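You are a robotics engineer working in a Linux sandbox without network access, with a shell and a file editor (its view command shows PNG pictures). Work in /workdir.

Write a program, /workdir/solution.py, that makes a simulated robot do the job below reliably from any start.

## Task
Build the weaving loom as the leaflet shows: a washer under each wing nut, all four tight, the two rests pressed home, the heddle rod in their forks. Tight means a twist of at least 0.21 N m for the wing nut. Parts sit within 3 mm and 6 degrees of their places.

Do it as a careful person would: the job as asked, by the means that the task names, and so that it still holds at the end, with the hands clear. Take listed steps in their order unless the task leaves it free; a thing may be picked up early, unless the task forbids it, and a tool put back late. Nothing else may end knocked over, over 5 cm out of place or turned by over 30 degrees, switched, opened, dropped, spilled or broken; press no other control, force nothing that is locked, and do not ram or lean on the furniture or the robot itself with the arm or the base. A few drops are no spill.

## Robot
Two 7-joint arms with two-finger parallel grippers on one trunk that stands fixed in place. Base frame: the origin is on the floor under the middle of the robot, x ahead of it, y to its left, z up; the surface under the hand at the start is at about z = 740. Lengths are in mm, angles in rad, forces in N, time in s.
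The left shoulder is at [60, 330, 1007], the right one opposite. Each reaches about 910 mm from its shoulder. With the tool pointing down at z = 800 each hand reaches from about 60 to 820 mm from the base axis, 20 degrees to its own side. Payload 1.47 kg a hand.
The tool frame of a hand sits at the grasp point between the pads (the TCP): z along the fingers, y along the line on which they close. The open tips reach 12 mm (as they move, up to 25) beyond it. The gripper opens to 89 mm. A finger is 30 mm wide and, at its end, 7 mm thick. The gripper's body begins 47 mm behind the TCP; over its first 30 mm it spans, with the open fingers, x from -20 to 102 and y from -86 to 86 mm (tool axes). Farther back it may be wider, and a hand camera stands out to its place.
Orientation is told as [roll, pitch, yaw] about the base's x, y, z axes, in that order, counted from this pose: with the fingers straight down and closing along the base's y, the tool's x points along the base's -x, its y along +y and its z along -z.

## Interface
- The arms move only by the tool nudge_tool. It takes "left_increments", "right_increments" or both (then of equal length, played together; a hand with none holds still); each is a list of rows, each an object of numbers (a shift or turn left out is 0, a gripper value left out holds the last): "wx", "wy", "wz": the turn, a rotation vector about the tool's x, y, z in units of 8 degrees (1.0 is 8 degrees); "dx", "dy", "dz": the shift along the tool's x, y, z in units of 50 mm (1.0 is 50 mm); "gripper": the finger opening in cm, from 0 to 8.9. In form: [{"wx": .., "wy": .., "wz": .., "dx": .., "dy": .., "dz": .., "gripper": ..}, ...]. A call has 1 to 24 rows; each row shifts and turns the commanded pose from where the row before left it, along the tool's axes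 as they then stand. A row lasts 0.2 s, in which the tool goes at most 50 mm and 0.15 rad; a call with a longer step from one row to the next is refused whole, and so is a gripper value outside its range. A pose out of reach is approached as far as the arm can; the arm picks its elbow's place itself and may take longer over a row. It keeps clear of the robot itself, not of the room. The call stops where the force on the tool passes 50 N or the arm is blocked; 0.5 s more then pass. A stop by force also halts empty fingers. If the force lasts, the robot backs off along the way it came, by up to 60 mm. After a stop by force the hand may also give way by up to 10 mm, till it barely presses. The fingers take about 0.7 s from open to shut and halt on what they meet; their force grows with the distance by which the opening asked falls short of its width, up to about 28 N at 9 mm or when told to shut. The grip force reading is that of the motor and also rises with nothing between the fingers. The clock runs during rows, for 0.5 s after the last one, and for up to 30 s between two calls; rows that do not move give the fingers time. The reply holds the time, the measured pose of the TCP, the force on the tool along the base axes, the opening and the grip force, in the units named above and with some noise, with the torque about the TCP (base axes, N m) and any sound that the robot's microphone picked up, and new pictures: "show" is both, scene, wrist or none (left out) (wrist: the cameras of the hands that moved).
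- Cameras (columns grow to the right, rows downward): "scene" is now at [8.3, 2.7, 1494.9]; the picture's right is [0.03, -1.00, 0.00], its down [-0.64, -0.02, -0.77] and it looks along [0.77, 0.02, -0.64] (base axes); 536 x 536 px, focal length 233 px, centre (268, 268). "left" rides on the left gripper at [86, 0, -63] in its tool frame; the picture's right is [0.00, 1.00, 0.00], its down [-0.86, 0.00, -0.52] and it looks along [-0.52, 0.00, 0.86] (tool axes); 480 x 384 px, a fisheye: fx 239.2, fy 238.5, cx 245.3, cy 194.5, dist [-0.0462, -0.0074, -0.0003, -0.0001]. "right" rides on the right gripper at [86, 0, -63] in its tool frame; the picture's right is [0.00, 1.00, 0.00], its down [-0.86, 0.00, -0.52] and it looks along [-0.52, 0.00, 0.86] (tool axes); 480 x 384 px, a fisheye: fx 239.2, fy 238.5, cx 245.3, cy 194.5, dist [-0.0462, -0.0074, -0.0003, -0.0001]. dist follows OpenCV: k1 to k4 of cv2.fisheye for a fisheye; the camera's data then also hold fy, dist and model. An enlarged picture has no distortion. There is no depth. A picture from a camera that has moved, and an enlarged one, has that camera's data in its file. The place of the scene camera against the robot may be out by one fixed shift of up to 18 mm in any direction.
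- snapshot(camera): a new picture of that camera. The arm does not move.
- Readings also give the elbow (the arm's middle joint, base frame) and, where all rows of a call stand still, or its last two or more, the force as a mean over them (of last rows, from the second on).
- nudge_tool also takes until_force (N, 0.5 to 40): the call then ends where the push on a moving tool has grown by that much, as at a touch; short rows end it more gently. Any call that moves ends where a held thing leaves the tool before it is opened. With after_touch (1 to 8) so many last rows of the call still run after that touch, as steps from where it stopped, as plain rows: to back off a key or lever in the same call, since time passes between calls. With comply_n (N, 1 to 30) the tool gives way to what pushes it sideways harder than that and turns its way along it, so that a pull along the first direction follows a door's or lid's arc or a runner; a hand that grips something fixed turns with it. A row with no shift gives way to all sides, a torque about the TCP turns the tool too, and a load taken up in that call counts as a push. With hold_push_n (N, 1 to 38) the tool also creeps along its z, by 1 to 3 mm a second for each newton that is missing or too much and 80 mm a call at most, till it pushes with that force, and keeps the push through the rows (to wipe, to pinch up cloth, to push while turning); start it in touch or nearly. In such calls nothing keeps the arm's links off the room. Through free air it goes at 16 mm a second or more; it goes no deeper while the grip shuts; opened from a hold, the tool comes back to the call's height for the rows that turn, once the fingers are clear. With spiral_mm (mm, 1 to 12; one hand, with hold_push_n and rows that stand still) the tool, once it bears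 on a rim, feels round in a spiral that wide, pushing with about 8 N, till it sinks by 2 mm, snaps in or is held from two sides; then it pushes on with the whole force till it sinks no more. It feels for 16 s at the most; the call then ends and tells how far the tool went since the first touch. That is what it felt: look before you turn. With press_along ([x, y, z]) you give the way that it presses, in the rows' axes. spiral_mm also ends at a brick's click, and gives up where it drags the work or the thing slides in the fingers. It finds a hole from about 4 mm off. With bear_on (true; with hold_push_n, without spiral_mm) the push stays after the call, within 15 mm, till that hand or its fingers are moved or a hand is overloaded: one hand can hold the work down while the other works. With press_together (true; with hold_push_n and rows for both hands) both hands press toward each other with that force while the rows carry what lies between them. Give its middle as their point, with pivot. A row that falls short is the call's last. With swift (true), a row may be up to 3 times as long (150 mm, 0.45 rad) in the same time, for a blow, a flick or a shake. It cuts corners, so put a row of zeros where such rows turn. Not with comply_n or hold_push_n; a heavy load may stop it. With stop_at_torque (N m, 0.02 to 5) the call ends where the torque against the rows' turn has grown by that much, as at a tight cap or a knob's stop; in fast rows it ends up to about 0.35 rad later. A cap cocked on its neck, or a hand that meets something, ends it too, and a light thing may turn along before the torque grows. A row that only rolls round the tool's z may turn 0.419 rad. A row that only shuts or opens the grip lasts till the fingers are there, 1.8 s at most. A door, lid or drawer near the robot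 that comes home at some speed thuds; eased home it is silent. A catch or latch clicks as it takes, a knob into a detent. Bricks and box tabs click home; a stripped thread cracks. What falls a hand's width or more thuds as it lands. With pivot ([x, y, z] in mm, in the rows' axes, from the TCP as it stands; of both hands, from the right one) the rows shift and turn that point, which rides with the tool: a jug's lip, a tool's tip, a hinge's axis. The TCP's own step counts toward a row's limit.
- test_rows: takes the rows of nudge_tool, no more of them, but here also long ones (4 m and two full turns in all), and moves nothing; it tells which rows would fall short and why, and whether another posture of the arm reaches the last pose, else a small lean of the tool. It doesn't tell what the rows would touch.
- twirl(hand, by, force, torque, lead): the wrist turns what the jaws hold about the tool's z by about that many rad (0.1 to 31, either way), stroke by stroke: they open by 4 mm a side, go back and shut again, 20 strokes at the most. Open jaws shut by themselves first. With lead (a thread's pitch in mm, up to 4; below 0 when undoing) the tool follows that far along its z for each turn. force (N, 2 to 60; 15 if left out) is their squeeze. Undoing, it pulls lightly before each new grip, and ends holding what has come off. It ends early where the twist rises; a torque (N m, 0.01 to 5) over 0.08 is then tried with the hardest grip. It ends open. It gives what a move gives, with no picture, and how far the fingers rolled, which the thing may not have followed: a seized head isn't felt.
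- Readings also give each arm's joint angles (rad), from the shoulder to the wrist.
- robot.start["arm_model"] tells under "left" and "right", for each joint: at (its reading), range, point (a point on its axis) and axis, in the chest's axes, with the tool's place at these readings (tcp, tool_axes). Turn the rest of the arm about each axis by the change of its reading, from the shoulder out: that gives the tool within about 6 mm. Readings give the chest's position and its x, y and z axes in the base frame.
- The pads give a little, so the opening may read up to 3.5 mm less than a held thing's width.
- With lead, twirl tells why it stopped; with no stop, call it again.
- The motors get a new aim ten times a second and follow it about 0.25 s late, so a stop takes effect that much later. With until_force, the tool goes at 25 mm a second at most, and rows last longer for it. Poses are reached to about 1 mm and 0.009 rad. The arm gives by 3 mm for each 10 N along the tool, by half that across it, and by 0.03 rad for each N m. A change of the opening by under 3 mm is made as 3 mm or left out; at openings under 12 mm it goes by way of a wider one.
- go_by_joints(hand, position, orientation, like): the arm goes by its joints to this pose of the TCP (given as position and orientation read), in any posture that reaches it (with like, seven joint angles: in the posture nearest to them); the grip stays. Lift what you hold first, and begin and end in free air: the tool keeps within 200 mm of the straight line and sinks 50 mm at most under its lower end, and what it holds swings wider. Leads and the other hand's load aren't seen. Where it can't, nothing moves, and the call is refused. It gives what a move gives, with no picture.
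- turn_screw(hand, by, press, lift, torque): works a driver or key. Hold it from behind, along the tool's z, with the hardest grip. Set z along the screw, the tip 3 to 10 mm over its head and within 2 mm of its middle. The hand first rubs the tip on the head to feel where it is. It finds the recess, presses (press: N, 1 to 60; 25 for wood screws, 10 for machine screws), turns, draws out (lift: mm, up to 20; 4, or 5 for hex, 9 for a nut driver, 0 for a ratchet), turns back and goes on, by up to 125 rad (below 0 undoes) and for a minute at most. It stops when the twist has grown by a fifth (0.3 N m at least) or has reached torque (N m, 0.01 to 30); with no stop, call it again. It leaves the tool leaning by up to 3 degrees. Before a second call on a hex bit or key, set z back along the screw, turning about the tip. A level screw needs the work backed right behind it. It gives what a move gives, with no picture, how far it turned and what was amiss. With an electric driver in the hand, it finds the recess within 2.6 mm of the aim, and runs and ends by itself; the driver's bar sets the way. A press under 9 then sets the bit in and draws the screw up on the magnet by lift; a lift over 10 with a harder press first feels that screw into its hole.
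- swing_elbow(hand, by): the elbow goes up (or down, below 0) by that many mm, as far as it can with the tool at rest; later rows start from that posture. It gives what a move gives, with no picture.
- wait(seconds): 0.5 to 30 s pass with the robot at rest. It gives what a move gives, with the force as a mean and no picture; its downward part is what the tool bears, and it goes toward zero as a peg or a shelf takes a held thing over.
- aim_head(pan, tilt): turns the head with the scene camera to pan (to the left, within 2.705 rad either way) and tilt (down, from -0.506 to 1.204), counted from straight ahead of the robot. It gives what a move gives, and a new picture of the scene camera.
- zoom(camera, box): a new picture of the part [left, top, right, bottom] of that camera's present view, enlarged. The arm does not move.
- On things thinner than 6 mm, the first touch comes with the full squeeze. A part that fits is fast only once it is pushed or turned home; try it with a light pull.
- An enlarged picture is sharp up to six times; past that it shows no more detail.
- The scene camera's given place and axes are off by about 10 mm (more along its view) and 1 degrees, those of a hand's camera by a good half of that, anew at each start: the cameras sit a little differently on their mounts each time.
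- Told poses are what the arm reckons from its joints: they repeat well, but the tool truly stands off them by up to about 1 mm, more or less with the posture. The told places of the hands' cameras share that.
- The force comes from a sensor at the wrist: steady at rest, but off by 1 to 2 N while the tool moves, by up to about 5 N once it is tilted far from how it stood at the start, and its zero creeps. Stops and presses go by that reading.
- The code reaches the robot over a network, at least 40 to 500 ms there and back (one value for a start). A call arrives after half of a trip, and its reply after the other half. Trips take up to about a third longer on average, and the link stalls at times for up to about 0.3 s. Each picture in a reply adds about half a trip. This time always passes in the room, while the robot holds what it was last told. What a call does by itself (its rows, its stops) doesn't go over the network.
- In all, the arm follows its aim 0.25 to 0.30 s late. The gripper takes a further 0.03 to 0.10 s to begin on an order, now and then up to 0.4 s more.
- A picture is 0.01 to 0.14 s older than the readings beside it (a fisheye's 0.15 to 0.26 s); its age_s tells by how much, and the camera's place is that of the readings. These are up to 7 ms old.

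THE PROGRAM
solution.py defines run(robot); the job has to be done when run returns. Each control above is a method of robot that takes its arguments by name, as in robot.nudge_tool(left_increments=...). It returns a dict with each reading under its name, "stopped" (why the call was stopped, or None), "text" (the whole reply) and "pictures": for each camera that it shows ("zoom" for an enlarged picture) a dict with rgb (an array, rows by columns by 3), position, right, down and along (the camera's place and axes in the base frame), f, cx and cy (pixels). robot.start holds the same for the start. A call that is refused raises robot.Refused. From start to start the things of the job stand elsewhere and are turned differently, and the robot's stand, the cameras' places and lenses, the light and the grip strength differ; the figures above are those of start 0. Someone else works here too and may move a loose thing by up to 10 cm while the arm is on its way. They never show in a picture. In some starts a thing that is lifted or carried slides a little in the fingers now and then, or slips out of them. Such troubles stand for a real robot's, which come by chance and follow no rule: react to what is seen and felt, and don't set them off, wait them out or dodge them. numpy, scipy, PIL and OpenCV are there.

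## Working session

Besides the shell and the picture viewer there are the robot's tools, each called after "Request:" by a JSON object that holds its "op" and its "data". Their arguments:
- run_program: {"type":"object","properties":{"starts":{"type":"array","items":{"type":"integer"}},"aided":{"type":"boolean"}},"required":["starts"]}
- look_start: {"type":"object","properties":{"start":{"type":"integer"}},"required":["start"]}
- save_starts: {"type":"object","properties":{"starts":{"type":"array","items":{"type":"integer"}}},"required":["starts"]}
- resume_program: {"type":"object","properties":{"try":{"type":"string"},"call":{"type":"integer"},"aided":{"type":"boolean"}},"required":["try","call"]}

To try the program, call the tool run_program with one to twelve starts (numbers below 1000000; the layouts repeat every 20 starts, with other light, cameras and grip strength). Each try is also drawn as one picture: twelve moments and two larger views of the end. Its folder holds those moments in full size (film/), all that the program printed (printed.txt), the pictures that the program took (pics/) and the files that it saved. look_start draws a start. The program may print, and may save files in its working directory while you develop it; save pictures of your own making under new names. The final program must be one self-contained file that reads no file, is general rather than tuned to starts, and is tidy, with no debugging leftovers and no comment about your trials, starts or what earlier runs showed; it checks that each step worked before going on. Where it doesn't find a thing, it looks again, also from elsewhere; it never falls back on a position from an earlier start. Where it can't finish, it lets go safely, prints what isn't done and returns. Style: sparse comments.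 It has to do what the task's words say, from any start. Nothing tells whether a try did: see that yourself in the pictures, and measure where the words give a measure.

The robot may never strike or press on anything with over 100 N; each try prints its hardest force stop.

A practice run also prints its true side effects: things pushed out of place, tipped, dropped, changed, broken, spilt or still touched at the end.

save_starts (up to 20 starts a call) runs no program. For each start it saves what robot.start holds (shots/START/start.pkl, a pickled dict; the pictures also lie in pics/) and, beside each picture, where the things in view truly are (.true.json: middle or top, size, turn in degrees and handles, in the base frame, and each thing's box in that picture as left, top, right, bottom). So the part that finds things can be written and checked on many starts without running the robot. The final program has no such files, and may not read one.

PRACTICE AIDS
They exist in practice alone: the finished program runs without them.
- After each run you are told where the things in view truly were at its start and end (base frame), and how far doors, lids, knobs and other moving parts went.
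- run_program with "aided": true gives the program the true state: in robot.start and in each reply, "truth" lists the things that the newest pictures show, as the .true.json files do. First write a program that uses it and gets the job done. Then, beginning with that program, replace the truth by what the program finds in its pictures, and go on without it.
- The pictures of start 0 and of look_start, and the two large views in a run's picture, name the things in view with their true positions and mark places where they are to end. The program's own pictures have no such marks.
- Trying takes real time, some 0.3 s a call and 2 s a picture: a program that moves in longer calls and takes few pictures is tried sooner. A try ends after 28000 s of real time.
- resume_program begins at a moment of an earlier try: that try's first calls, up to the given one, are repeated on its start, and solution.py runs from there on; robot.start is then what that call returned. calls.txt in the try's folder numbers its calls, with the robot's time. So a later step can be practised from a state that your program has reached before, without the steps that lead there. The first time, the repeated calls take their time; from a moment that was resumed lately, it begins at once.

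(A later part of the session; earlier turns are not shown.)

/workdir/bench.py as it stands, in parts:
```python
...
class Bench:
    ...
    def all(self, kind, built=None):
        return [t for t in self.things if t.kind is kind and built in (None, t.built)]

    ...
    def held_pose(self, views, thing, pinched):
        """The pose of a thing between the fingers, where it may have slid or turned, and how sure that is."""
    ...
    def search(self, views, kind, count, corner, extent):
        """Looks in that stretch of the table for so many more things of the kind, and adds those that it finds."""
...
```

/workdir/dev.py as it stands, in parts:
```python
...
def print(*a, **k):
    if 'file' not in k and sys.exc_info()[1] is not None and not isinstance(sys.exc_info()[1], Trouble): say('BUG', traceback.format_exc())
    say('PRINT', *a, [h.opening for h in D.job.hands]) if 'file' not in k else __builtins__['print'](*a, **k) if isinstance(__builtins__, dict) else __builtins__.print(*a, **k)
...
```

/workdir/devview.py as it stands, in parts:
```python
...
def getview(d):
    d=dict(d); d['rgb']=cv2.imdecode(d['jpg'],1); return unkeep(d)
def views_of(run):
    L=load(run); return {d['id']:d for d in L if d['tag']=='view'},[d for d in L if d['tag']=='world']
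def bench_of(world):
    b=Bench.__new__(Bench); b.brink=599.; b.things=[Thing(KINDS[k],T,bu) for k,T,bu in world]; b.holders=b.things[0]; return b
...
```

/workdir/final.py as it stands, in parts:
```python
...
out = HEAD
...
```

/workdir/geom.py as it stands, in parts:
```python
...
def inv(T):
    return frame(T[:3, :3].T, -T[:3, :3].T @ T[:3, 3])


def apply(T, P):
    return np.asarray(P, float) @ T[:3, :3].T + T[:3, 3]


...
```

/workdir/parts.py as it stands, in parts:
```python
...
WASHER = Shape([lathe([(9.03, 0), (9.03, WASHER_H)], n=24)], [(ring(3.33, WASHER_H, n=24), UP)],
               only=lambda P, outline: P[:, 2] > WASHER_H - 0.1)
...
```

```bash
cd /workdir; python3 - <<'E'
import glob,re
for d in sorted(glob.glob('runs/028_*')+glob.glob('runs/029_*')):
    L=open(d+'/dev.log').read().split('\n'); out=[]; on=False; step=''
    for l in L:
        if 'STEP' in l:
            step=l.split('STEP')[1].split()
            if step[0]=='put_washer': out.append('|'+step[1])
        elif step and step[0]=='put_washer' and ' lower ' in l: out.append(re.search(r'lower (\S+)',l).group(1))
    print(d[5:],' '.join(out)[:150])
E
grep -h -E 'audit|shear' runs/029_start263/dev.log | head -8 | cut -c1-200; sed -n 222,242p runs/034_start282/calls.txt | awk '{printf "%s:%s%s ", $1,$2,substr($4,1,1)}'
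```

```text
028_start240 |0 -0.47 6.13 -0.77 |2 0.00 0.42 |1 0.27 0.08 |3 0.31 -0.79
028_start242 |0 -0.11 -0.74 |2 -0.36 -0.88 |1 -0.64 -1.02 |3 -0.42 0.21
028_start243 |0 0.43 0.15 |2 0.11 0.05 |1 0.17 6.47 -0.73 |3 |3 |3 |3 |3 |3 0.19 7.25 6.95 0.75 |3 |3 |3 |3 |3
028_start244 |0 -1.25 0.28 |2 -0.65 -0.67 |1 -0.71 0.00 |3 -0.44 5.16 -0.74
028_start247 |0 -1.02 8.58 |0 0.25 8.63 |0 -0.57 -1.07 |2 0.23 7.96 |2 0.02 -0.78 |1 0.53 8.76 |1 -0.49 8.91 |1 0.07 8.23 |1 -0.09 8.34 |1 -0.44 5.97 -0.73 |3 0.19
028_start248 |0 -0.07 -1.06 |2 0.63 -0.04 |1 -0.30 -0.96 |3 -0.60 5.70 -0.20
028_start251 |0 -0.61 -0.56 |2 -0.81 -0.99 |1 -0.22 -0.20 |3 -0.20 -0.91
028_start253 |0 -0.35 0.35 |2 0.30 -0.60 |1 -0.94 -1.07 |3 0.07 -0.27
028_start256 |0 -0.38 -0.67 |2 -0.50 -0.67 |1 -0.03 -0.32 |3 -0.75 5.82 -0.08
028_start257 |0 -0.14 -0.40 |2 0.25 -0.65 |1 0.55 -0.93 |3 0.85 -1.47
028_start910 
028_start915 
029_start261 |0 0.28 -0.92 |2 0.47 -0.44 |1 0.14 5.91 -0.49 |3 0.46 6.63 -0.37 |3 |3 |3 |3 |3 |3 |3 |3 |3 |3 |3 |3
029_start263 |0 0.42 -1.12 |2 -0.20 -0.83 |1 -0.66 -0.67 |3 0.07 -0.06
029_start264 |0 -0.11 -0.52 |2 -0.35 5.68 0.48 |1 -0.58 -0.70 |3 -0.31 -0.58
029_start266 |0 -0.02 -0.10 |2 0.14 -0.76 |1 -0.50 -1.15 |3 -0.09 -0.39
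029_start267 |0 0.38 6.68 6.28 -1.12 |2 -0.57 -0.71 |1 -0.10 -0.21 |3 0.41 -0.59
029_start268 |0 -0.70 -0.02 |2 -0.48 0.05 |1 0.31 -1.10 |3 0.09 -0.74
029_start269 |0 0.08 5.58 -0.52 |2 0.69 0.47 |1 -0.13 -0.06 |3 -0.90 -1.22
029_start271 |0 0.23 -0.64 |2 -0.43 5.15 0.45 |1 0.53 -0.07 |3 -0.06 0.06
029_start274 |0 -0.77 -0.51 |2 -0.09 -0.86 |1 -0.39 0.04 |3 -0.04 -0.96
029_start277 |0 0.40 -1.38 |2 -0.33 -0.97 |1 0.55 5.81 4.81 -0.79 |3 -0.09 -0.63
029_start278 |0 0.44 -0.51 |2 -0.38 -1.21 |1 0.44 0.17 |3 0.07 -0.72
029_start935 
 178.4 #118 audit [] built 2 [[-1.0, 0.9], [-1.5, 0.9]]
 479.3 #313 audit [] built 8 [[-0.8, 1.6], [-0.2, 1.6]]
 743.6 #437 audit [] built 9 [[0.6, -3.2], [0.7, -3.2]]
 790.5 #468 audit [] built 9 [[0.7, 2.9], [-0.1, 2.9]]
 828.7 #492 audit [] built 9 [[1.2, -1.6], [0.1, -1.6]]
 880.0 #521 audit [] built 9 [[-0.0, -2.6], [-0.3, -2.6]]
1589.7 #857  audit [] built 11 [[1.4, -0.4], [-0.3, -0.4]]
1893.8 #993 audit [] built 12 [[1.0, -0.9], [0.5, -0.9]]
222:342.4n 223:345.3n 224:345.7z 225:348.1n 226:348.5z 227:349.4z 228:352.7n 229:354.0n 230:355.4n 231:356.8n 232:358.1n 233:359.5n 234:362.9n 235:365.0n 236:368.5n 237:369.8n 238:371.6n 239:373.7n 240:374.1z 241:375.4n 242:376.6n 
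```

```bash
cd /workdir; for d in runs/01[4-9]_* runs/020* runs/022* runs/027* runs/032* runs/031*0 runs/033*95[01] runs/029_start268 runs/024*1; do [ -f $d/dev.log ] && echo "$d $(grep -E 'STEP.* r[0-9]+$' $d/dev.log | awk '{print $1,$NF}' | sed -n '1p;3p;6p;10p;$p' | tr '\n' ';')"; done; sed -n 80,140p dev.py | cut -c1-220; cat dry.py | head -70; grep -E 'STEP' runs/029_start268/dev.log | awk '{print $1,$4,$5,$NF}' | tr '\n' ';'
```

```text
runs/014_start110 
runs/014_start111 
runs/014_start112 
runs/015_start110 
runs/016_start120 
runs/016_start121 
runs/016_start122 
runs/016_start123 
runs/016_start125 
runs/016_start127 
runs/016_start128 
runs/016_start129 
runs/017_start110 
runs/018_start110 
runs/019_start110 
runs/020_start110 
runs/027_start228 
runs/032_start266 
runs/031_start940 0.0 r0;0.0 r0;
runs/033_start950 0.0 r0;0.0 r0;
runs/033_start951 0.0 r0;0.0 r0;
runs/029_start268 0.0 r0;101.6 r344;186.3 r645;331.5 r1394;1591.6 r8657;
runs/024_start151 
runs/024_start161 
        say('flat', f'v{D.views-1}', t.middle.round(1), 'd', (t.T - before)[:3, 3].round(1), 'edge', edge, 'board', (s.bench.board - B)[:2, 3].round(1), f'met {D.met:.2f}'); keep_world('flat')
Loom.find_flat = _flat
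_locate0 = Loom.locate
def _locate(s, views):
    before = s.layout()
    try: _locate0(s, views)
    finally: say('locate', f'v{D.views-len(views)}', ((s.layout() - before) * [1, 1, 57.3, 1]).round(1))
Loom.locate = _locate
for n in ('slide_rail','loosen_nuts','survey','study','clasp','put','put_aside','put_back','push','make_room','edge_out','slide'):
    if hasattr(Loom, n): trace(Loom, n)
trace(Planner, 'first_carry', None, True)
trace(Loom, 'audit', lambda s, r: say('audit', [brief(t) for t in r], 'built', len(s.built()), (apply(inv(s.site), s.stud_tops()) - CORNERS)[2:, :2].round(1).tolist() if s.mounted(rail, 0) and s.mounted(rail, 1) else '')
trace(Loom, 'lower', lambda s, r, h, g, *a, **k: say('lower', f'{r:.2f}', 'miss', (h.pose-g)[:2,3], 'F', h.reading('wrist_force'), 'w', h.opening), True)
trace(Hand, 'grip', lambda h, r, o: say('grip', round(o,1), h.opening) if h.opening > o + 1.5 or o < 9 and h.opening < 5 else None, True)
def _fit(b, r, views, thing, *a, **k): D.met = r[1]; D.best = max(D.best, r[1])
trace(Bench, 'fit', _fit, True)
def _best(b, r, *a, **k): D.met = r[1]
trace(Bench, 'best_pose', _best, True); trace(Bench, 'held_pose', _best, True)
def wrap_measure(name):
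    f = getattr(Loom, name)
    def g(self, hand, *a):
        thing = a[0] if a else hand.load
        before = thing.T.copy() if a else hand.grasp.copy(); v = D.views
        try: return f(self, hand, *a)
        finally:
            new = thing.T if a else hand.grasp
            say(name, f'v{v}', hand.name[0], brief(thing) if a else f'w {hand.opening} ' + pose_text(new), 'd', six(inv(before) @ new).round(1), f'met {D.met:.2f}'); keep_world(name)
    setattr(Loom, name, g)
wrap_measure('inspect'); wrap_measure('regard')
def _studied(s, r, thing):
    keep_world('study'); say('  ', f'v{D.views-2}', f'met {D.met:.2f}', *[brief(t) for t in s.bench.all(thing.kind) if np.linalg.norm(t.middle - thing.middle) < 2 * thing.kind.radius])
trace(Loom, 'study', _studied, True)
def _refit(self, views, point, *a):
    before = self.site
    try: return _refit0(self, views, point, *a)
    finally: say('refit', f'v{D.views-len(views)}', (apply(self.site @ inv(before), point) - point).round(1), f'{np.degrees(yaw_of(self.site @ inv(before))):.1f} met {D.fitmet:.2f}'); keep_world('refit')
_refit0 = Loom.refit; Loom.refit = _refit
def print(*a, **k):
    if 'file' not in k and sys.exc_info()[1] is not None and not isinstance(sys.exc_info()[1], Trouble): say('BUG', traceback.format_exc())
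    say('PRINT', *a, [h.opening for h in D.job.hands]) if 'file' not in k else __builtins__['print'](*a, **k) if isinstance(__builtins__, dict) else __builtins__.print(*a, **k)
def _stock(s, r, views):
    keep_world('stock'); say('stock', 'board', six(s.bench.board), *[six(h.fix) for h in s.hands])
    for t in s.bench.things[1:]:
        if t.kind is not washer or len(s.bench.all(washer)) < 4: say('   ', brief(t), t.built)
trace(Loom, 'take_stock', _stock, True)
def _gauged(s, r, views, kind, slot):
    if r is None and not s.mounted(kind, slot) and D.best < 0.35: return
    say('gauge', f'v{views[0].id}', kind.name, slot, f'met {D.best:.2f}', None if r is None else (r - s.place(kind, slot))[:3, 3].round(1)); keep_world('gauge')
_gauge0 = Loom.gauge
def _gauge(s, *a):
    D.best = 0; r = _gauge0(s, *a); _gauged(s, r, *a); return r
Loom.gauge = _gauge
def _step(name):
    f = getattr(Loom, name)
    def g(s, *a):
        if D.depth_step == 0: say('STEP', name, *map(brief, a), f'r{time.time()-D.t0:.0f}')
        D.depth_step += 1
        try: r = f(s, *a)
        finally: D.depth_step -= 1
        if D.depth_step == 0:
            save(D.calls)
import os,sys,pickle,json,time
os.makedirs('tmp/dry',exist_ok=True); src=open('solution.py').read(); root=os.getcwd(); os.chdir('tmp/dry'); exec(compile(src,root+'/solution.py','exec')); os.chdir(root)
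def truths(n):
    out=[]
    for m in [n%20]+[k for k in (20,21,40,1007) if k%20==n%20]:
      for cam in ('scene','right','left'):
        for a in json.load(open(f'shots/{m}/pics/000_{cam}.true.json'))['things']:
            if not any(b['name']==a['name'] and np.linalg.norm(np.subtract(a['centre'],b['centre']))<6 for b in out): out.append(a)
    return out
def true_world(n):
    tr=truths(n); r=[a for a in tr if a['name']=='heddle rod'][0]
    b=Bench.__new__(Bench); b.brink=599.; b.holders=Thing(holders,frame(p=[r['centre'][0]+10,r['centre'][1]+187,749.]),True); b.things=[b.holders]
    for a in tr:
        k={'loom rail':rail,'warp beam':beam,'heddle rod':rod,'wing nut':nut,'heddle rest':rest}.get(a['name'])
        if k:
            R=rz(np.radians(a['yaw']+180))@turn([-np.radians(a['tilt']),0,0]); R=np.eye(3) if k is rod else R; t=Thing(k,frame(R,a['centre']-R@k.middle))
            h=b.height_over_support(t,())
            if abs(h)<1.5: t.T=lifted(t.T,-h)
            b.things.append(t)
    b.things+=[Thing(washer,b.board@frame(p=[x,STRIP_Y,8])) for x in (-120,-60,0,60)]
    if n<10 and os.path.exists(f'runs/016_start12{n}/state_studied.pkl'):
        b.things=[t for t in b.things if t.kind is not nut]+[Thing(nut,T) for k,T,*_ in pickle.load(open(f'runs/016_start12{n}/state_studied.pkl','rb'))['things'] if k=='wing nut']
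    for x in (-150,105,50):
        if len(b.all(nut))<4: b.things.append(Thing(nut,Planner(b,[]).laid(nut,LYING[nut],apply(b.board,[x,-300,0]))))
    return b
class Fake:
    class Refused(Exception): pass
    def __init__(s,n):
        s.start=pickle.load(open(f'shots/{n}/start.pkl','rb')); s.st=dict(s.start); s.t=0; s.strokes=0; s.twist=0; s.worst=99
        s.arm={h:Arm(s.start['arm_model'][h],s.start['chest position']) for h in ('left','right')}
        s.q={h:np.array(s.st[h+'_joint angles']) for h in s.arm}; s.aim={h:s.arm[h].forward(s.q[h])[0] for h in s.arm}
        for h in s.arm: s.tell(h)
        s.start=dict(s.st)
    def tell(s,h,stopped=None,text=''):
        T=s.arm[h].forward(s.q[h])[0]
        s.st.update({h+'_position':T[:3,3],h+'_orientation':Rot.from_matrix(T[:3,:3]@DOWN).as_euler('xyz'),h+'_joint angles':s.q[h],h+'_ft_torque':[0,0,s.twist],'time_s':s.t,'stopped':stopped,'text':text})
        return dict(s.st)
    def check(s,h):
        if D.job and D.job.bench:
            c,r=s.arm[h].balls(s.q[h]); low=c[:,2]-r<SWING_Z
            if low.any():
                g=min([(t.gap(c[low])-r[low]).min() for t in D.job.bench.things if t is not D.job.hands[h=='right'].load]+[(c[:,2]-r-D.job.bench.ground(c)).min()])
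                if g<3: say('ARM NEAR',round(g))
    def nudge_tool(s,**k):
        h='left' if 'left_increments' in k else 'right'; rows=k[h+'_increments']; text=''; stopped=None; s.t+=0.8
        assert 1<=len(rows)<=24
        for r in rows:
            d=np.array([r.get(a,0) for a in ('dx','dy','dz')])*50; w=np.array([r.get(a,0) for a in ('wx','wy','wz')])*np.radians(8); s.t+=0.2
            if np.linalg.norm(d)>50 or np.linalg.norm(w)>(0.419 if not d.any() and not w[:2].any() else 0.15): raise s.Refused(f'long row {r}')
            s.aim[h]=s.aim[h]@frame(turn(w),d); q=s.arm[h].solve(s.aim[h],s.q[h])
            if q is None: text='out of reach '+str(s.q[h].round(1)); s.aim[h]=s.arm[h].forward(s.q[h])[0]; break
            s.q[h]=q
            if getattr(D,'bearing',0): s.twist+=0.5*w[2]
            if 'gripper' in r:
                o=r['gripper']*10; s.twist=0; s.t+=0.6
                if getattr(D,'width',0) and o<D.width: o=D.width
                s.st[h+'_gripper_width']=o
        s.check(h)
        if k.get('hold_push_n')==20: text='heard: snap'
        if 'stop_at_torque' in k and abs(w[2])<0.15: stopped='torque'
        return s.tell(h,stopped,text)
    def go_by_joints(s,hand,position,orientation,like):
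        a,b=s.q[hand],np.array(like); p=np.array([s.arm[hand].forward(q)[0][:3,3] for q in np.linspace(a,b,30)])
        t=np.clip((p-p[0])@(p[-1]-p[0])/max((p[-1]-p[0])@(p[-1]-p[0]),1e-6),0,1); dev=np.linalg.norm(p-p[0]-t[:,None]*(p[-1]-p[0]),axis=1).max()
        if dev>190 or min(p[0,2],p[-1,2])-p[:,2].min()>45: say('REFUSED',dev); raise s.Refused('far')
        for q in np.linspace(a,b,8): s.q[hand]=q; s.check(hand)
        s.aim[hand]=s.arm[hand].forward(b)[0]; s.t+=1.5+np.abs(a-b).max()*1.2; D.jumps=getattr(D,'jumps',0)+1; return s.tell(hand)
def blank(h,*a):
    v=copy(h.lens); v.tool=h.pose; v.T=h.pose@h.mount; return v
Hand.zoom=blank
0.0 begin r0 r0;47.2 lay_rail r163 r163;101.6 lay_rail r344 r344;133.2 check r470 r470;146.9 lay_beam 0 r503;186.3 lay_beam 1 r645;221.3 put_washer 0 r770;257.9 put_washer 2 r892;297.2 put_washer 1 r1120;331.5 put_washer 3 r1394;368.1 check r1692 r1692;385.5 start_nut 0 r1779;461.9 start_nut 0 r2143;610.3 check r3108 r3108;623.4 square r3137 r3137;646.6 check r3262 r3262;659.6 screw_on 0 r3289;688.6 check r3462 r3462;701.2 start_nut 1 r3490;745.7 start_nut 1 r3619;905.9 start_nut 2 r4796;946.1 start_nut 2 r4943;1108.3 start_nut 3 r6032;1193.4 start_nut 3 r6281;1370.5 check r7618 r7618;1385.6 put_rest 0 r7672;1434.5 press_rest 0 r7879;1459.8 put_rest 1 r8013;1542.8 press_rest 1 r8409;1562.1 put_rod r8519 r8519;1591.6 check r8657 r8657;
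```

```bash
cd /workdir; ls *.py; cat geom.py | sed -n 75,260p; sed -n '/^class Hand/,/self.in_air, self.snaps/p;/def study_fingers/,$p' hand.py
```

```text
base.py
bench.py
cal1.py
cal2.py
cal3.py
cal4.py
cal5.py
dev.py
devfit.py
devview.py
dry.py
ed.py
final.py
fing.py
fit_nut.py
fit_rest.py
geom.py
hand.py
job.py
kin.py
mont.py
p_way.py
parts.py
plan.py
prog.py
prog_r.py
prog_trials.py
prog_w.py
prog_x.py
prog_y.py
see.py
showlog.py
solution.py
t_257.py
t_278.py
t_arm.py
t_aud.py
t_aud2.py
t_board.py
t_board2.py
t_cal.py
t_clasp.py
t_col.py
t_d.py
t_dbg.py
t_det.py
t_front.py
t_gauge.py
t_held.py
t_loc.py
t_mos.py
t_near.py
t_nut.py
t_pin.py
t_plan.py
t_prof.py
t_ref.py
t_refit.py
t_reg.py
t_roll.py
t_room.py
t_route.py
t_rub.py
t_shear.py
t_show.py
t_sight.py
t_st.py
t_tab.py
t_wash.py
t_wash2.py
t_wash3.py
t_wash4.py
t_wash5.py
t_wash6.py
t_way.py
work.py
def box(x, y, z):
    return np.array([[a, b, c] for a in x for b in y for c in z], float)


def ring(r, z, x=0.0, y=0.0, n=32):
    a = np.arange(n) * 2 * np.pi / n
    return np.stack([x + r * np.cos(a), y + r * np.sin(a), np.full(n, float(z))], 1)


def lathe(profile, x=0.0, y=0.0, n=32):
    return np.vstack([ring(r, z, x, y, n) for r, z in profile])


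def prism(outline_xz, half_y):
    return np.array([[x, s * half_y, z] for x, z in outline_xz for s in (-1, 1)], float)


class Shape:
    """A union of convex parts, with the rims of its holes as extra edges."""

    def __init__(self, parts, rims=(), tint=None, only=None):
        self.tint, self.only = tint, only
        self.parts = [np.asarray(p, float) for p in parts]
        self.planes, edges, n1, n2, owner = [], [], [], [], []
        first = 0
        for k, p in enumerate(self.parts):
            hull = ConvexHull(p)
            eq = hull.equations
            self.planes.append(eq[np.unique(eq.round(5), axis=0, return_index=True)[1]])
            for f, (tri, near) in enumerate(zip(hull.simplices, hull.neighbors)):
                for c, g in enumerate(near):
                    if g > f and eq[f, :3] @ eq[g, :3] < 0.9999:
                        edges.append(first + np.delete(tri, c))
                        n1.append(eq[f, :3]), n2.append(eq[g, :3]), owner.append(k)
            first += len(p)
        for pts, normal in rims:
            for i in range(len(pts)):
                edges.append([first + i, first + (i + 1) % len(pts)])
                n1.append(normal), n2.append(normal), owner.append(-1)
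            first += len(pts)
        self.V = np.vstack(self.parts + [pts for pts, _ in rims])
        self.E, self.owner = np.array(edges), np.array(owner)
        self.n1, self.n2 = np.array(n1, float), np.array(n2, float)
        self.sharp = ((self.n1 * self.n2).sum(1) < 0.8) | (self.owner < 0)
        self.centres = np.array([p.mean(0) for p in self.parts] + [np.zeros(3)])
        self.radii = np.array([np.linalg.norm(p - p.mean(0), axis=1).max() for p in self.parts])

    def blocks(self, eye, P, reach=1.0, grow=-0.03):
        """Which of the lines from eye to P, cut off at that share of their length, pass through it."""
        hit, towards = np.zeros(len(P), bool), self.centres[:-1] - eye
        close = (towards ** 2).sum(1) - (unit(P - eye) @ towards.T) ** 2 < (self.radii + 2 * abs(grow)) ** 2
        for k in np.flatnonzero(close.any(0)):
            eq, rays = self.planes[k], close[:, k]
            start = eq[:, :3] @ eye + eq[:, 3] - grow
            rate = (P[rays] - eye) @ eq[:, :3].T
            t = -start / np.where(np.abs(rate) < 1e-9, 1e-9, rate)
            enter = np.where(rate < 0, t, 0).max(1)
            leave = np.where(rate >= 0, t, reach).min(1)
            hit[rays] |= enter < np.minimum(leave, reach)
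        return hit

    def surface(self, spacing):
        """Points on its sharp edges and over its faces."""
        rng, points = np.random.default_rng(0), [self.V]
        for a, b in self.V[self.E[self.sharp]]:
            points.append(np.linspace(a, b, int(np.linalg.norm(b - a) / spacing * 2) + 2))
        for part in self.parts:
            corners = part[ConvexHull(part).simplices]
            area = np.linalg.norm(np.cross(corners[:, 1] - corners[:, 0], corners[:, 2] - corners[:, 0]), axis=1) / 2
            faces = rng.choice(len(area), int(area.sum() / spacing ** 2), p=area / area.sum())
            points.append(np.einsum('ni,nij->nj', rng.dirichlet([1, 1, 1], len(faces)), corners[faces]))
        return np.vstack(points)

    def gap(self, P):
        """A lower bound on the distance of each point from it; below 0 inside."""
        return np.min([(P @ eq[:, :3].T + eq[:, 3]).max(1) for eq in self.planes], 0)


class View:
    """A picture with its camera; fix is the camera's true pose in its told frame."""

    def __init__(self, pic, fix=np.eye(4), cast=(0, 0)):
        self.rgb, self.cast = np.asarray(pic['rgb']), cast
        axes = np.stack([pic['right'], pic['down'], pic['along']], 1)
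        self.told = frame(Rot.from_matrix(axes).as_matrix(), pic['position'])
        self.T = self.told @ fix
        self.f = np.array([pic['f'], pic.get('fy', pic['f'])])
        self.c = np.array([pic['cx'], pic['cy']]) - 0.5
        self.k = np.asarray(pic['dist']) if pic.get('model') == 'fisheye' else None
        self.size = np.array(self.rgb.shape[1::-1])
        self.smooth = cv2.GaussianBlur(self.rgb.astype(np.float32), (0, 0), 0.8)
        self.hidden_by, self.margin = [], 1.5

    def behind(self, things):
        """The same view, told that these things may hide others."""
        view = copy(self)
        view.hidden_by = self.hidden_by + [(t.kind.shape, t.T) for t in things]
        return view

    def hues(self, uv):
        """Red over green and green over blue at these pixels, as logarithms, less those of the board."""
        return -np.diff(np.log(sample(self.smooth, uv) + 6), axis=-1) - self.cast

    def bend(self, t):
        return t * (1 + sum(k * t ** (2 * i + 2) for i, k in enumerate(self.k)))

    def pixels(self, Q):
        if self.k is None:
            return self.c + self.f * Q[..., :2] / np.maximum(Q[..., 2:], 1e-3)
        r = np.linalg.norm(Q[..., :2], axis=-1, keepdims=True) + 1e-9
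        return self.c + self.f * Q[..., :2] / r * self.bend(np.minimum(np.arctan2(r, Q[..., 2:]), 1.5))

    def project(self, P):
        return self.pixels(apply(inv(self.T), P))

    def rays(self, uv):
        q = (np.asarray(uv, float) - self.c) / self.f
        if self.k is not None:
            r = np.linalg.norm(q, axis=-1, keepdims=True) + 1e-9
            t = np.linspace(0, 1.5, 300)
            q = q / r * np.tan(np.interp(r, self.bend(t), t))
        return unit(np.concatenate([q, np.ones_like(q[..., :1])], -1)) @ self.T[:3, :3].T

    def on_plane(self, uv, z):
        d = self.rays(uv)
        return self.T[:3, 3] + d * (z - self.T[2, 3]) / np.minimum(d[..., 2:], -1e-3)

    def inside(self, uv, margin=2):
        return ((uv > margin) & (uv < self.size - 1 - margin)).all(-1)

    def sees(self, P):
        ok, eye = self.inside(self.project(P)), self.T[:3, 3]
        for k, (shape, T) in enumerate(self.hidden_by):
            back, ends = inv(T), P[ok] + 3 * (k > 0) * unit(eye - P[ok])
            ok[ok] = ~shape.blocks(apply(back, eye), apply(back, ends), grow=self.margin)
        return ok

    def scale(self, P):
        """Pixels per mm at P."""
        q = apply(inv(self.T), P)
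        return self.f[0] / (q[2] if self.k is None else np.linalg.norm(q))


def sample(image, uv):
    flat = uv.reshape(-1, 2).astype(np.float32)
    rows = np.zeros((-(-len(flat) // 1024) * 1024, 2), np.float32)
    rows[:len(flat)] = flat
    out = cv2.remap(image, rows.reshape(-1, 1024, 2), None, cv2.INTER_LINEAR, borderMode=cv2.BORDER_REPLICATE)
    return out.reshape(len(rows), -1)[:len(flat)].reshape(uv.shape[:-1] + image.shape[2:])


def edge_points(view, shape, T, step=5.0, creases=True):
    """Points on the edges of the shape that the view shows: edge, share along it, picture normal, on the outline."""
    eye = apply(inv(T), view.T[:3, 3])
    A, B = shape.V[shape.E[:, 0]], shape.V[shape.E[:, 1]]
    to_eye = unit(eye - A)
    f1, f2 = (shape.n1 * to_eye).sum(1), (shape.n2 * to_eye).sum(1)
    border = (f1 > 0) != (f2 > 0)
    crease = shape.sharp & (np.minimum(f1, f2) > 0.2) & ((shape.owner < 0) | creases)
    e = np.flatnonzero(border | crease)
    length = np.linalg.norm(view.project(apply(T, A[e])) - view.project(apply(T, B[e])), axis=1)
    count = np.minimum(length, 1500) / step
    marks = np.cumsum(count)
    at = np.arange(0.5, marks[-1]) if len(e) else np.zeros(0)
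    k = np.searchsorted(marks, at)
    e, t = e[k], 1 - (marks[k] - at) / count[k]
    P = A[e] + t[:, None] * (B[e] - A[e])
    raised = P + (shape.owner[e] < 0)[:, None] * shape.n1[e]
    keep = view.sees(apply(T, P))
    keep[keep] = ~shape.blocks(eye, raised[keep])
    e, t, P = e[keep], t[keep], P[keep]
    uv = view.project(apply(T, P))
    along = unit(view.project(apply(T, P + 0.1 * unit(B[e] - A[e]))) - uv)
    normal = np.stack([along[:, 1], -along[:, 0]], 1)
    outward = view.project(apply(T, P + 0.1 * unit(P - shape.centres[shape.owner[e]]))) - uv
    normal *= np.where((normal * outward).sum(1) < 0, -1, 1)[:, None]
    outline = border[e] & ~shape.blocks(eye, P, reach=3.0)
    keep = np.ones(len(P), bool) if shape.only is None else shape.only(P, outline)
    return e[keep], t[keep], P[keep], uv[keep], normal[keep], outline[keep]


def find_edges(view, uv, normal, outline, reach, tint=None):
    """The offset along each normal to the picture's edge, and that edge's weight."""
    s = np.arange(-reach - 1.5, reach + 1.51, 0.5)
    along = np.stack([-normal[:, 1], normal[:, 0]], 1)
    at = uv[:, None, None] + s[None, :, None, None] * normal[:, None, None] \
class Hand:
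    def __init__(self, robot, state, name):
        self.robot, self.state, self.name = robot, state, name
        self.side = 1 if name == 'left' else -1
        self.arm = Arm(state['arm_model'][name], state['chest position'])
        self.lens = View(state['pictures'][name])
        self.mount = inv(self.pose) @ self.lens.told
        self.fix, self.cast = np.eye(4), np.zeros(2)
        self.aim, self.rested = self.pose, True
        self.load, self.grasp = None, None
        self.in_air, self.snaps = self.felt, 0
    def study_fingers(self):
        """Finds how the camera sits on its mount from the outlines of the fingers."""
        self.travel(frame(pointing(-self.side * 1.9, 0.85), [370, 400 * self.side, 890]))
        self.fingers = []
        for opening, area in ((89, (120, 134, 370, 384)), (50, (150, 194, 340, 384)), (20, (160, 200, 330, 370))):
            self.grip(opening)
            view = self.zoom(*area)
            view.hidden_by = []
            self.fingers.append((view, finger_shape(self.opening)))
        tries = []
        for x, y in ((0, 0), (6, 0), (-6, 0), (0, 7), (0, -7)):
            tries.append(self.fit_mount(frame(p=[x, y, 0]), 9))
            if tries[-1][-1] > 0.9:
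                break
        self.fix = self.fit_mount(max(tries, key=lambda found: found[-1])[0], 1)[0]

    def fit_mount(self, fix, reach, stands=(), board=np.eye(4)):
        """The camera's mount and the board's pose that best suit the fingers and these sets of views."""
        def place(x):
            to_told = inv(nudged(fix, x))
            items = [(v, shape, v.T @ to_told @ inv(self.mount)) for v, shape in self.fingers]
            for k, views in enumerate(stands):
                error = nudged(views[0].tool, x[9 + 6 * k:]) @ inv(views[0].tool)
                seen = to_told @ inv(views[0].told) @ error @ nudged(board, np.r_[x[6:8], 0, 0, 0, x[8]])
                items += [(v, shape, v.T @ seen) for v in views for shape in (BOARD, FIXTURES)]
            return items

        x, met = fit(place, [8, 8, 8, 1, 1, 1, 8, 8, 2] + [0.5, 0.5, 0.7, 0.12, 0.12, 0.12] * len(stands), reach, rounds=7)
        return nudged(fix, x), nudged(board, np.r_[x[6:8], 0, 0, 0, x[8]]), met
```

```bash
cd /workdir; cat t_held.py | head -40; cat showlog.py | head -40; sed -n 140,200p dev.py | cut -c1-200; sed -n 70,140p dry.py | cut -c1-200; sed -n '/^def find_edges/,$p' geom.py
```

```text
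from devview import *
import re, glob, time
kinds=sys.argv[1].split(','); which=sys.argv[2]
for run in sorted(glob.glob('runs/028_start*')) if len(sys.argv)<4 else ['runs/028_start'+s for s in sys.argv[3].split(',')]:
    V,W=views_of(run); out=[]
    for l in open(run+'/dev.log'):
        m=re.search(which+r' v(\d+) (.) (.*) met (\S+)',l)
        if not m: continue
        i=int(m.group(1)); d=V[i]; v=getview(d); b=bench_of(d['world'])
        after=bench_of(next(w for w in W if w['id']>i)['world'])
        if which=='regard': k=min(range(1,len(b.things)),key=lambda k:np.linalg.norm(b.things[k].middle-apply(v.tool,[0,0,22]))+1e3*bool(b.things[k].built))
        else:
            p=np.array(re.search(r'\[(.*?)\]',m.group(3)).group(1).split(),float); k=min(range(1,len(after.things)),key=lambda k:np.linalg.norm(after.things[k].T[:3,3]-p))
        t=b.things[k]
        if t.kind.name.split()[-1] not in kinds: continue
        t0=time.time()
        T,met=b.held_pose([v],t,d['opening']<5) if which=='regard' else b.close_pose([v],t)
        diff=np.linalg.norm((T-after.things[k].T)[:3,3]); old=float(m.group(4))
        out.append(f'{i}:{old:.2f}>{met:.2f}'+(f'({diff:.1f})' if diff>0.45 else '') if met<0.7 or old<0.56 or diff>0.45 else '.')
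    print(run[-3:],' '.join(out),flush=True)
import sys
from devfit import *
L=load(sys.argv[1])
sel=range(len(L)) if len(sys.argv)<3 else eval('list(range(len(L)))['+sys.argv[2]+']') if ':' in sys.argv[2] else eval('['+sys.argv[2]+']')
sz=int(sys.argv[3]) if len(sys.argv)>3 else 320
ims=[]
for i in sel:
    d=L[i]; im=d['rgb'].copy()
    if d.get('items'):
        import parts
        im=draw(unkeep(d),[(getattr(parts,n),T) for n,T in d['items']],1,5)
    im=cv2.resize(im,(sz,int(sz*im.shape[0]/im.shape[1])),interpolation=cv2.INTER_AREA)
    cv2.putText(im,f"{i} {d['tag']}",(4,16),0,0.55,(255,255,0),1,cv2.LINE_AA); ims.append(im)
tile(ims,min(len(ims),max(1,1920//sz)),'tmp/a.png'); print(len(L))
            save(D.calls)
            if name in ('start_nut', 'screw_on', 'press_rest', 'put_rest', 'put_rod') and D.truth: truth(s.busy[0], 'nut|rail|beam|rest|rod', 300)
        return r
    setattr(Loom, name, g)
D.depth_step = 0
for n in ('begin','lay_rail','check','square','lay_beam','put_washer','start_nut','screw_on','put_rest','press_rest','put_rod'): _step(n)
_fitf = fit
def fit(*a, **k):
    r = _fitf(*a, **k); D.fitmet = r[1]; return r
class Counting:
    def __init__(self, robot): self.__dict__['robot'] = robot
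    def __getattr__(self, n):
        a = getattr(self.robot, n)
        if n in ('start', 'Refused'): return a
        def g(**k):
            D.calls += 1
            if now() > D.limit or time.time() - D.t0 > D.real: raise RuntimeError('dev time limit')
            r = a(**k)
            if r.get('truth'): D.truth = r['truth']
            return r
        return g
def truth(h, word, within=150):
    ts = D.truth if isinstance(D.truth, list) else D.truth.get('things', [])
    say('   TRUTH', *[f"{t['name'].split()[-1]} {t['centre']} y{t['yaw']} t{t['tilt']};" for t in ts if _re.search(word, t['name']) and np.linalg.norm(h.pose[:2, 3] - t['centre'][:2]) < (25 if 'nut' i
def save(tag):
    j = D.job; path = os.path.abspath(f'state_{tag}.pkl')
    pickle.dump(dict(calls=D.calls, things=[(t.kind.name, t.T, t.built, t.studied, t.slot, t.offset, t.fast) for t in j.bench.things], snug=[t.snug for t in j.bench.things],
        hands=[dict(mount=h.mount, fix=h.fix, cast=h.cast, aim=h.aim, grasp=h.grasp, load=j.bench.things.index(h.load) if h.load else None, lens=h.lens.__dict__) for h in j.hands],
        busy=[h.name for h in j.busy], state={k: v for k, v in j.state.items() if k != 'pictures'}, extra={k: v for k, v in j.__dict__.items() if k not in ('robot','state','hands','busy','bench','plan
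def restore(robot, path):
    d = pickle.load(open(path, 'rb')); j = Loom.__new__(Loom); j.__dict__.update(d['extra']); j.robot = robot; j.carry = None
    j.state = d['state']; j.state.update({k: v for k, v in robot.start.items() if k != 'pictures'})
    kinds = {k.name: k for k in (rail, beam, rod, washer, nut, rest, holders)}
    j.bench = Bench.__new__(Bench); j.bench.things = []; j.bench.brink = 599.
    for k, T, b, s, slot, offset, fast in d['things']:
        t = Thing(kinds[k], T, b); t.offset, t.fast = offset, fast; t.studied = s; t.slot = slot; j.bench.things.append(t)
    for t, s in zip(j.bench.things, d.get('snug', ())): t.snug = s
    j.bench.holders = j.bench.things[0]; j.hands = []
    for name, hd in zip(('left', 'right'), d['hands']):
        h = Hand.__new__(Hand); h.robot, h.state, h.name, h.side = robot, j.state, name, 1 if name == 'left' else -1
        h.arm = Arm(j.state['arm_model'][name], j.state['chest position']); h.__dict__.update(hd); h.rested = False; h.in_air, h.snaps = h.felt, 0; h.lens = View.__new__(View); h.lens.__dict__.update(
        h.load = None if hd['load'] is None else j.bench.things[hd['load']]; j.hands.append(h)
    j.busy = [h for h in j.hands if h.name in d['busy']]; j.planner = Planner(j.bench, j.hands); D.calls = d['calls']; D.job = j
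    return j
_run0 = run
_init0 = Loom.__init__
def _init(s, robot): _init0(s, robot); D.job = s
Loom.__init__ = _init
def run(robot):
    try: main(Counting(robot))
    except Exception: say(traceback.format_exc()); sys.stdout.write('CRASH ' + traceback.format_exc().strip().split(chr(10))[-1][:150])
    say('END real', round(time.time() - D.t0), 'cpu', round(time.process_time()))
Hand.zoom=blank
Bench.fit=lambda s,views,thing,*a,**k:(thing.T,1.0)
def bp(s,views,kind,middle,skip=(),guesses=(),held=False,**k):
    guess=guesses[0]
    t=Thing(kind,guess)
    if kind is nut and not held and guess[2,2]>0.68: t.T=D.job.planner.laid(nut,rz(yaw_of(guess)),t.middle)
    return t,1.0
Bench.best_pose=bp
Bench.search=lambda s,views,kind,n,*a:(s.things.extend(D.group),D.group)[1]
_st=Loom.study
def study(s,thing):
    D.group=[t for t in s.bench.all(thing.kind,built=False) if not t.studied and np.linalg.norm(t.middle-thing.middle)<2*thing.kind.radius]; _st(s,thing)
Loom.study=study
def fit(place,spread,*a,**k): place(np.zeros(len(spread))); return np.zeros(len(spread))+1e-9,1.0
def agreement(*a): return 1.0
Bench.held_pose=lambda s,views,thing,p:(thing.T,1.0)
def gauge(s,views,kind,slot):
    t=s.mounted(kind,slot); return t and t.T
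Loom.gauge=gauge
_ga=Loom.grip_anew
def grip_anew(s,*a):
    D.width=2.5
    try: return _ga(s,*a)
    finally: D.width=0
Loom.grip_anew=grip_anew
_be=Hand.wring
def wring(s,*a):
    D.bearing=1; s.in_air[2]=-a[0]
    try: return _be(s,*a)
    finally: D.bearing=0; s.in_air[2]=0
Hand.wring=wring
_cl=Loom.clasp
def clasp(s,c):
    D.width=c.grip.width
    try: return _cl(s,c)
    finally: D.width=0
Loom.clasp=clasp
Loom.survey=lambda s:None
_pf=Loom.push
def push(s,t,*a):
    T=t.T; _pf(s,t,*a); say('pushed',brief(t),(t.T-T)[:2,3].round())
    if t.kind in LYING: t.T=s.planner.laid(t.kind,rz(yaw_of(t.T))@LYING[t.kind],t.middle)
Loom.push=push
Loom.find_flat=lambda s,h,t: (setattr(t,'studied',True), say('flat',t.middle.round(1)))
_sv=save
def save(k):
    os.chdir('tmp/dry'); _sv(0); os.chdir(root)
def refine(v,s,T,*a,**k): return T,1.0
def prepare(s): s.bench=true_world(D.n); s.planner=Planner(s.bench,s.hands); s.busy=list(s.hands); [setattr(h,'aim',h.pose) for h in s.hands]
Loom.prepare=prepare
if __name__=='__main__':
  for n in eval(sys.argv[1]):
    D.n=n; D.jumps=0; _LOG=open(f'tmp/dry/{n}.log','w'); t=time.process_time(); f=Fake(n)
    try: main(f)
    except Exception: sys.stdout.write(traceback.format_exc()[-900:])
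    L=open(f'tmp/dry/{n}.log').read()
    sys.stdout.write(f"\n{n}: t {f.t:.0f} cpu {time.process_time()-t:.0f} jumps {D.jumps} "+' '.join(f'{w}:{L.count(w)}' for w in ('clasp','pushed','put_aside','PRINT','REFUSED','ARM NEAR','out of rea
def find_edges(view, uv, normal, outline, reach, tint=None):
    """The offset along each normal to the picture's edge, and that edge's weight."""
    s = np.arange(-reach - 1.5, reach + 1.51, 0.5)
    along = np.stack([-normal[:, 1], normal[:, 0]], 1)
    at = uv[:, None, None] + s[None, :, None, None] * normal[:, None, None] \
        + np.array([-1.5, 0, 1.5])[None, None, :, None] * along[:, None, None]
    colour = sample(view.smooth, at).mean(2)
    slope = np.linalg.norm(colour[:, 2:] - colour[:, :-2], axis=2)
    score = slope / (colour[:, 1:-1].mean(2) + 40)
    if tint is not None:
        level = tint(colour)
        fall = np.pad(level[:, :-4] - level[:, 4:], ((0, 0), (1, 1)), 'edge')
        score = np.where(outline[:, None], score * np.clip(fall / 0.15, 0.02, 1), score)
    s = s[1:-1]
    peak = (slope[:, 1:-1] >= slope[:, :-2]) & (slope[:, 1:-1] > slope[:, 2:])
    best = (np.sqrt(score[:, 1:-1]) * peak * np.exp(-0.5 * (s[1:-1] / reach) ** 2)).argmax(1) + 1
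    i = np.arange(len(uv))
    a, b, c = slope[i, best - 1], slope[i, best], slope[i, best + 1]
    shift = np.clip(0.25 * (a - c) / np.minimum(a - 2 * b + c, -1e-6), -0.5, 0.5)
    weight = np.clip((score[i, best] - 0.02) / 0.1, 0, 1) * peak[i, best - 1]
    return s[best] + shift, weight


def warm(c):
    return np.log((c[..., 0] + 8) / (c[..., 2] + 8))


def dark(c):
    return -np.log(c.mean(-1) + 8)


def nudged(T, x):
    """T shifted by x[:3] (mm) and turned about its own origin by x[3:6] (0.01 rad), both in the outer axes."""
    return frame(turn(np.asarray(x[3:6]) / 100) @ T[:3, :3], T[:3, 3] + x[:3])


def fit(place, spread, reach, step=4.0, rounds=6, tinted=1.0):
    """Fits x, which starts at 0 with that spread, so that the shapes of place(x) meet the pictures' edges.

    place(x) lists (view, shape, pose); tinted is the share of the rounds that heed the shapes' colours.
    Returns x and the share of the edges that were met.
    """
    spread = np.maximum(np.asarray(spread, float), 1e-4)
    x = np.zeros(len(spread))
    met = 0.0
    for done in np.minimum(np.arange(rounds) / max(rounds - 2, 1), 1):
        found, total = [], 0.0
        for k, (view, shape, T) in enumerate(place(x)):
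            P, uv, normal, outline = edge_points(view, shape, T, step)[2:]
            if len(P) < 4:
                continue
            wide = np.clip(reach * view.scale(apply(T, P.mean(0))), 2, 70) ** (1 - done) * 2 ** done
            offset, weight = find_edges(view, uv, normal, outline, wide, shape.tint if done < 1.01 * tinted else None)
            share = np.where(outline, 1.0, 0.5)
            found.append((k, P, uv + offset[:, None] * normal, normal, weight * share, np.full(len(P), wide / 4)))
            total += share.sum()
        if not found:
            return x, 0.0
        weight, width = (np.concatenate([f[i] for f in found]) for i in (4, 5))

        def misses(x):
            items = place(x)
            return np.concatenate([((items[k][0].project(apply(items[k][2], P)) - at) * normal).sum(1)
                                   for k, P, at, normal, _, _ in found])

        r, x0 = misses(x), x.copy()
        J = np.stack([(misses(x + 1e-2 * e) - r) / 1e-2 for e in np.eye(len(x))], 1)
        for _ in range(6):
            now = r + J @ (x - x0)
            w = weight / (1 + (now / width) ** 2) / (3 * width) ** 2
            x = x - np.linalg.solve(J.T @ (w[:, None] * J) + np.diag(spread ** -2), J.T @ (w * now) + x / spread ** 2)
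        met = (np.minimum(3 * weight, 1) * np.where(weight > 0, 1, 0) * (np.abs(r + J @ (x - x0)) < 1.3)).sum() / len(weight)
    return x, met


def refine(views, shape, T, spread, reach, **how):
    x, met = fit(lambda x: [(v, shape, nudged(T, x)) for v in views], spread, reach, **how)
    return nudged(T, x), met
```

```bash
cd /workdir; cat devview.py; cat > t_hw.py <<'E'
from devview import *
import re, glob
top=WASHER.only
for run in sorted(glob.glob('runs/029_start2*'))[int(sys.argv[1])::2]:
    V,W=views_of(run); out=[]; L=open(run+'/dev.log').read().split('\n')
    for n,l in enumerate(L):
        m=re.search(r'regard v(\d+) (.) w 1[78]\.. ',l)
        if not m or 'refit' not in L[n-1]: continue
        i=int(m.group(1)); d=V[i]; v=getview(d); b=bench_of(d['world'])
        t=min(b.all(washer,False),key=lambda t:np.linalg.norm(t.middle-apply(v.tool,[0,0,22])))
        R=[]
        for only in (None,top):
            WASHER.only=only; T,met=b.held_pose([v],t,False); R.append((apply(inv(v.tool)@T,[0,0,.8]),met))
        first=re.search(r'lower (\S+)',L[n+1]); dd=R[1][0]-R[0][0]
        out.append(f'[{R[0][0][0]:.1f} {R[0][0][1]:.1f} {R[0][0][2]:.1f} m{R[0][1]:.2f} d {dd[0]:.1f} {dd[1]:.1f} {dd[2]:.1f} m{R[1][1]:.2f} {"HIT" if first and float(first.group(1))>3 else ""}]')
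    print(run[-3:],' '.join(out[:4]),flush=True)
E
(timeout 200 python3 t_hw.py 0 & timeout 200 python3 t_hw.py 1; wait)
```

```text
from devfit import *
from plan import *
import sys
KINDS={k.name:k for k in (rail,beam,rod,washer,nut,rest,holders)}
def getview(d):
    d=dict(d); d['rgb']=cv2.imdecode(d['jpg'],1); return unkeep(d)
def views_of(run):
    L=load(run); return {d['id']:d for d in L if d['tag']=='view'},[d for d in L if d['tag']=='world']
def bench_of(world):
    b=Bench.__new__(Bench); b.brink=599.; b.things=[Thing(KINDS[k],T,bu) for k,T,bu in world]; b.holders=b.things[0]; return b
def show(run,ids,name='tmp/v.png',nc=3,size=420,overlay=True):
    V,W=views_of(run); ims=[]
    for i in ids:
        v=getview(V[i]); after=[w for w in W if w['id']>i]; world=after[0]['world'] if after else V[i]['world']
        b=bench_of(world)
        im=v.rgb.copy()
        if overlay:
            for t in b.things:
                if v.inside(v.project(t.points)).any() and apply(inv(v.T),t.points)[:,2].min()>5:
                    for q,o in zip(*edge_points(v.behind([u for u in b.things if u is not t and u.gap(t.middle)[0]<200]),t.kind.shape,t.T,7)[3:6:2]):
                        cv2.circle(im,tuple(int(a) for a in q.round()),1,(255,0,0) if o else (0,255,0),-1)
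        im=cv2.resize(im,(size,size*im.shape[0]//im.shape[1]),interpolation=cv2.INTER_AREA); cv2.putText(im,str(i),(4,18),0,0.6,(255,255,0),2); ims.append(im)
    tile(ims,nc,name)
if __name__=='__main__':
    show('runs/'+sys.argv[1],eval(sys.argv[2]),nc=int(sys.argv[3]) if len(sys.argv)>3 else 3,size=int(sys.argv[4]) if len(sys.argv)>4 else 420,overlay=len(sys.argv)<6)
263 [-1.7 -0.0 22.4 m0.94 d -0.0 -0.0 0.0 m0.93 ] [-1.1 -0.0 21.7 m0.89 d 0.0 -0.0 0.0 m0.86 ] [-7.6 -0.0 21.1 m0.94 d -0.0 -0.0 0.0 m0.92 ] [6.5 -0.0 21.9 m0.98 d 0.1 0.0 -0.1 m0.98 ]
266 [-1.2 0.0 20.4 m0.97 d 0.1 0.0 -0.1 m0.97 ] [-0.5 -0.0 21.4 m0.96 d 2.5 -0.1 -1.8 m0.68 ] [-1.2 -0.0 21.1 m1.00 d 0.0 -0.0 -0.0 m1.00 ] [-1.1 -0.0 21.5 m0.96 d 0.1 -0.0 -0.1 m0.95 ]
261 [-0.2 0.0 22.2 m0.98 d -0.0 0.0 0.0 m0.98 ] [0.0 0.0 21.5 m0.96 d 2.2 -0.2 -1.7 m0.67 ] [6.2 0.0 22.5 m0.95 d -0.1 0.0 0.1 m0.95 ] [-0.3 -0.1 22.4 m0.70 d 0.1 -0.0 -0.1 m0.59 ]
268 [6.6 0.0 21.6 m0.89 d 0.1 -0.0 -0.1 m0.86 ] [0.7 0.0 21.2 m0.97 d 0.1 0.0 -0.1 m0.96 ] [0.5 0.1 22.4 m1.00 d 0.0 0.0 -0.0 m1.00 ] [0.6 0.0 22.3 m0.85 d 0.0 0.0 -0.0 m0.81 ]
264 [-0.2 -0.2 21.4 m0.96 d 0.1 0.0 -0.1 m0.96 ] [-0.3 -0.1 21.0 m0.94 d 2.8 0.1 -1.9 m0.68 ] [-0.7 -0.1 19.5 m0.90 d 0.1 0.0 -0.1 m0.86 ] [0.4 -0.0 19.6 m0.97 d 0.4 -0.0 -0.3 m0.96 ]
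271 [-0.6 -0.1 20.0 m0.90 d 0.2 -0.0 -0.2 m0.87 ] [10.2 -0.1 20.7 m0.93 d -0.1 0.0 0.1 m0.95 ] [-12.3 -0.1 21.5 m0.93 d 0.0 0.0 -0.0 m0.92 ] [-1.0 -0.1 21.5 m0.98 d 0.2 0.0 -0.2 m0.97 ]
277 [-0.5 -0.0 22.2 m0.98 d 0.1 -0.0 -0.1 m1.00 ] [0.0 -0.1 21.7 m0.97 d 0.3 0.0 -0.2 m0.96 ] [0.8 -0.1 22.2 m1.00 d 0.0 0.0 -0.0 m1.00 ] [0.8 -0.1 21.4 m0.93 d 0.2 -0.0 -0.2 m0.92 ]
267 [0.8 -0.0 20.9 m0.98 d 0.2 0.0 -0.2 m0.98 ] [1.1 -0.0 21.3 m0.92 d 2.7 0.1 -1.9 m0.68 ] [0.3 -0.0 22.1 m0.99 d -0.0 -0.0 0.0 m0.98 ] [-0.5 -0.0 22.4 m0.95 d 0.1 0.0 -0.1 m0.93 ]
269 [0.6 -0.0 22.1 m0.89 d 0.2 -0.0 -0.2 m0.85 ] [1.8 -0.0 22.7 m0.92 d 2.6 -0.1 -1.9 m0.68 ] [0.4 -0.0 21.9 m1.00 d 0.1 -0.0 -0.1 m0.99 ] [0.9 -0.1 21.2 m0.97 d 0.3 -0.0 -0.2 m0.96 ]
274 [-6.8 -0.1 21.1 m0.94 d 0.2 -0.0 -0.2 m0.94 ] [1.6 -0.0 21.3 m0.89 d 0.3 -0.0 -0.3 m0.85 ] [-0.0 -0.1 20.8 m1.00 d 0.1 -0.0 -0.1 m1.00 ] [0.5 -0.0 21.9 m0.85 d 0.2 -0.0 -0.2 m0.79 ]
278 [0.5 -0.1 22.2 m0.89 d -0.0 0.0 0.0 m0.91 ] [7.4 -0.0 21.6 m0.86 d 0.2 -0.0 -0.1 m0.81 ] [-9.2 -0.1 20.3 m0.85 d -0.0 -0.0 0.0 m0.88 ] [7.1 0.0 22.3 m0.99 d -0.0 -0.0 0.0 m0.98 ]
```

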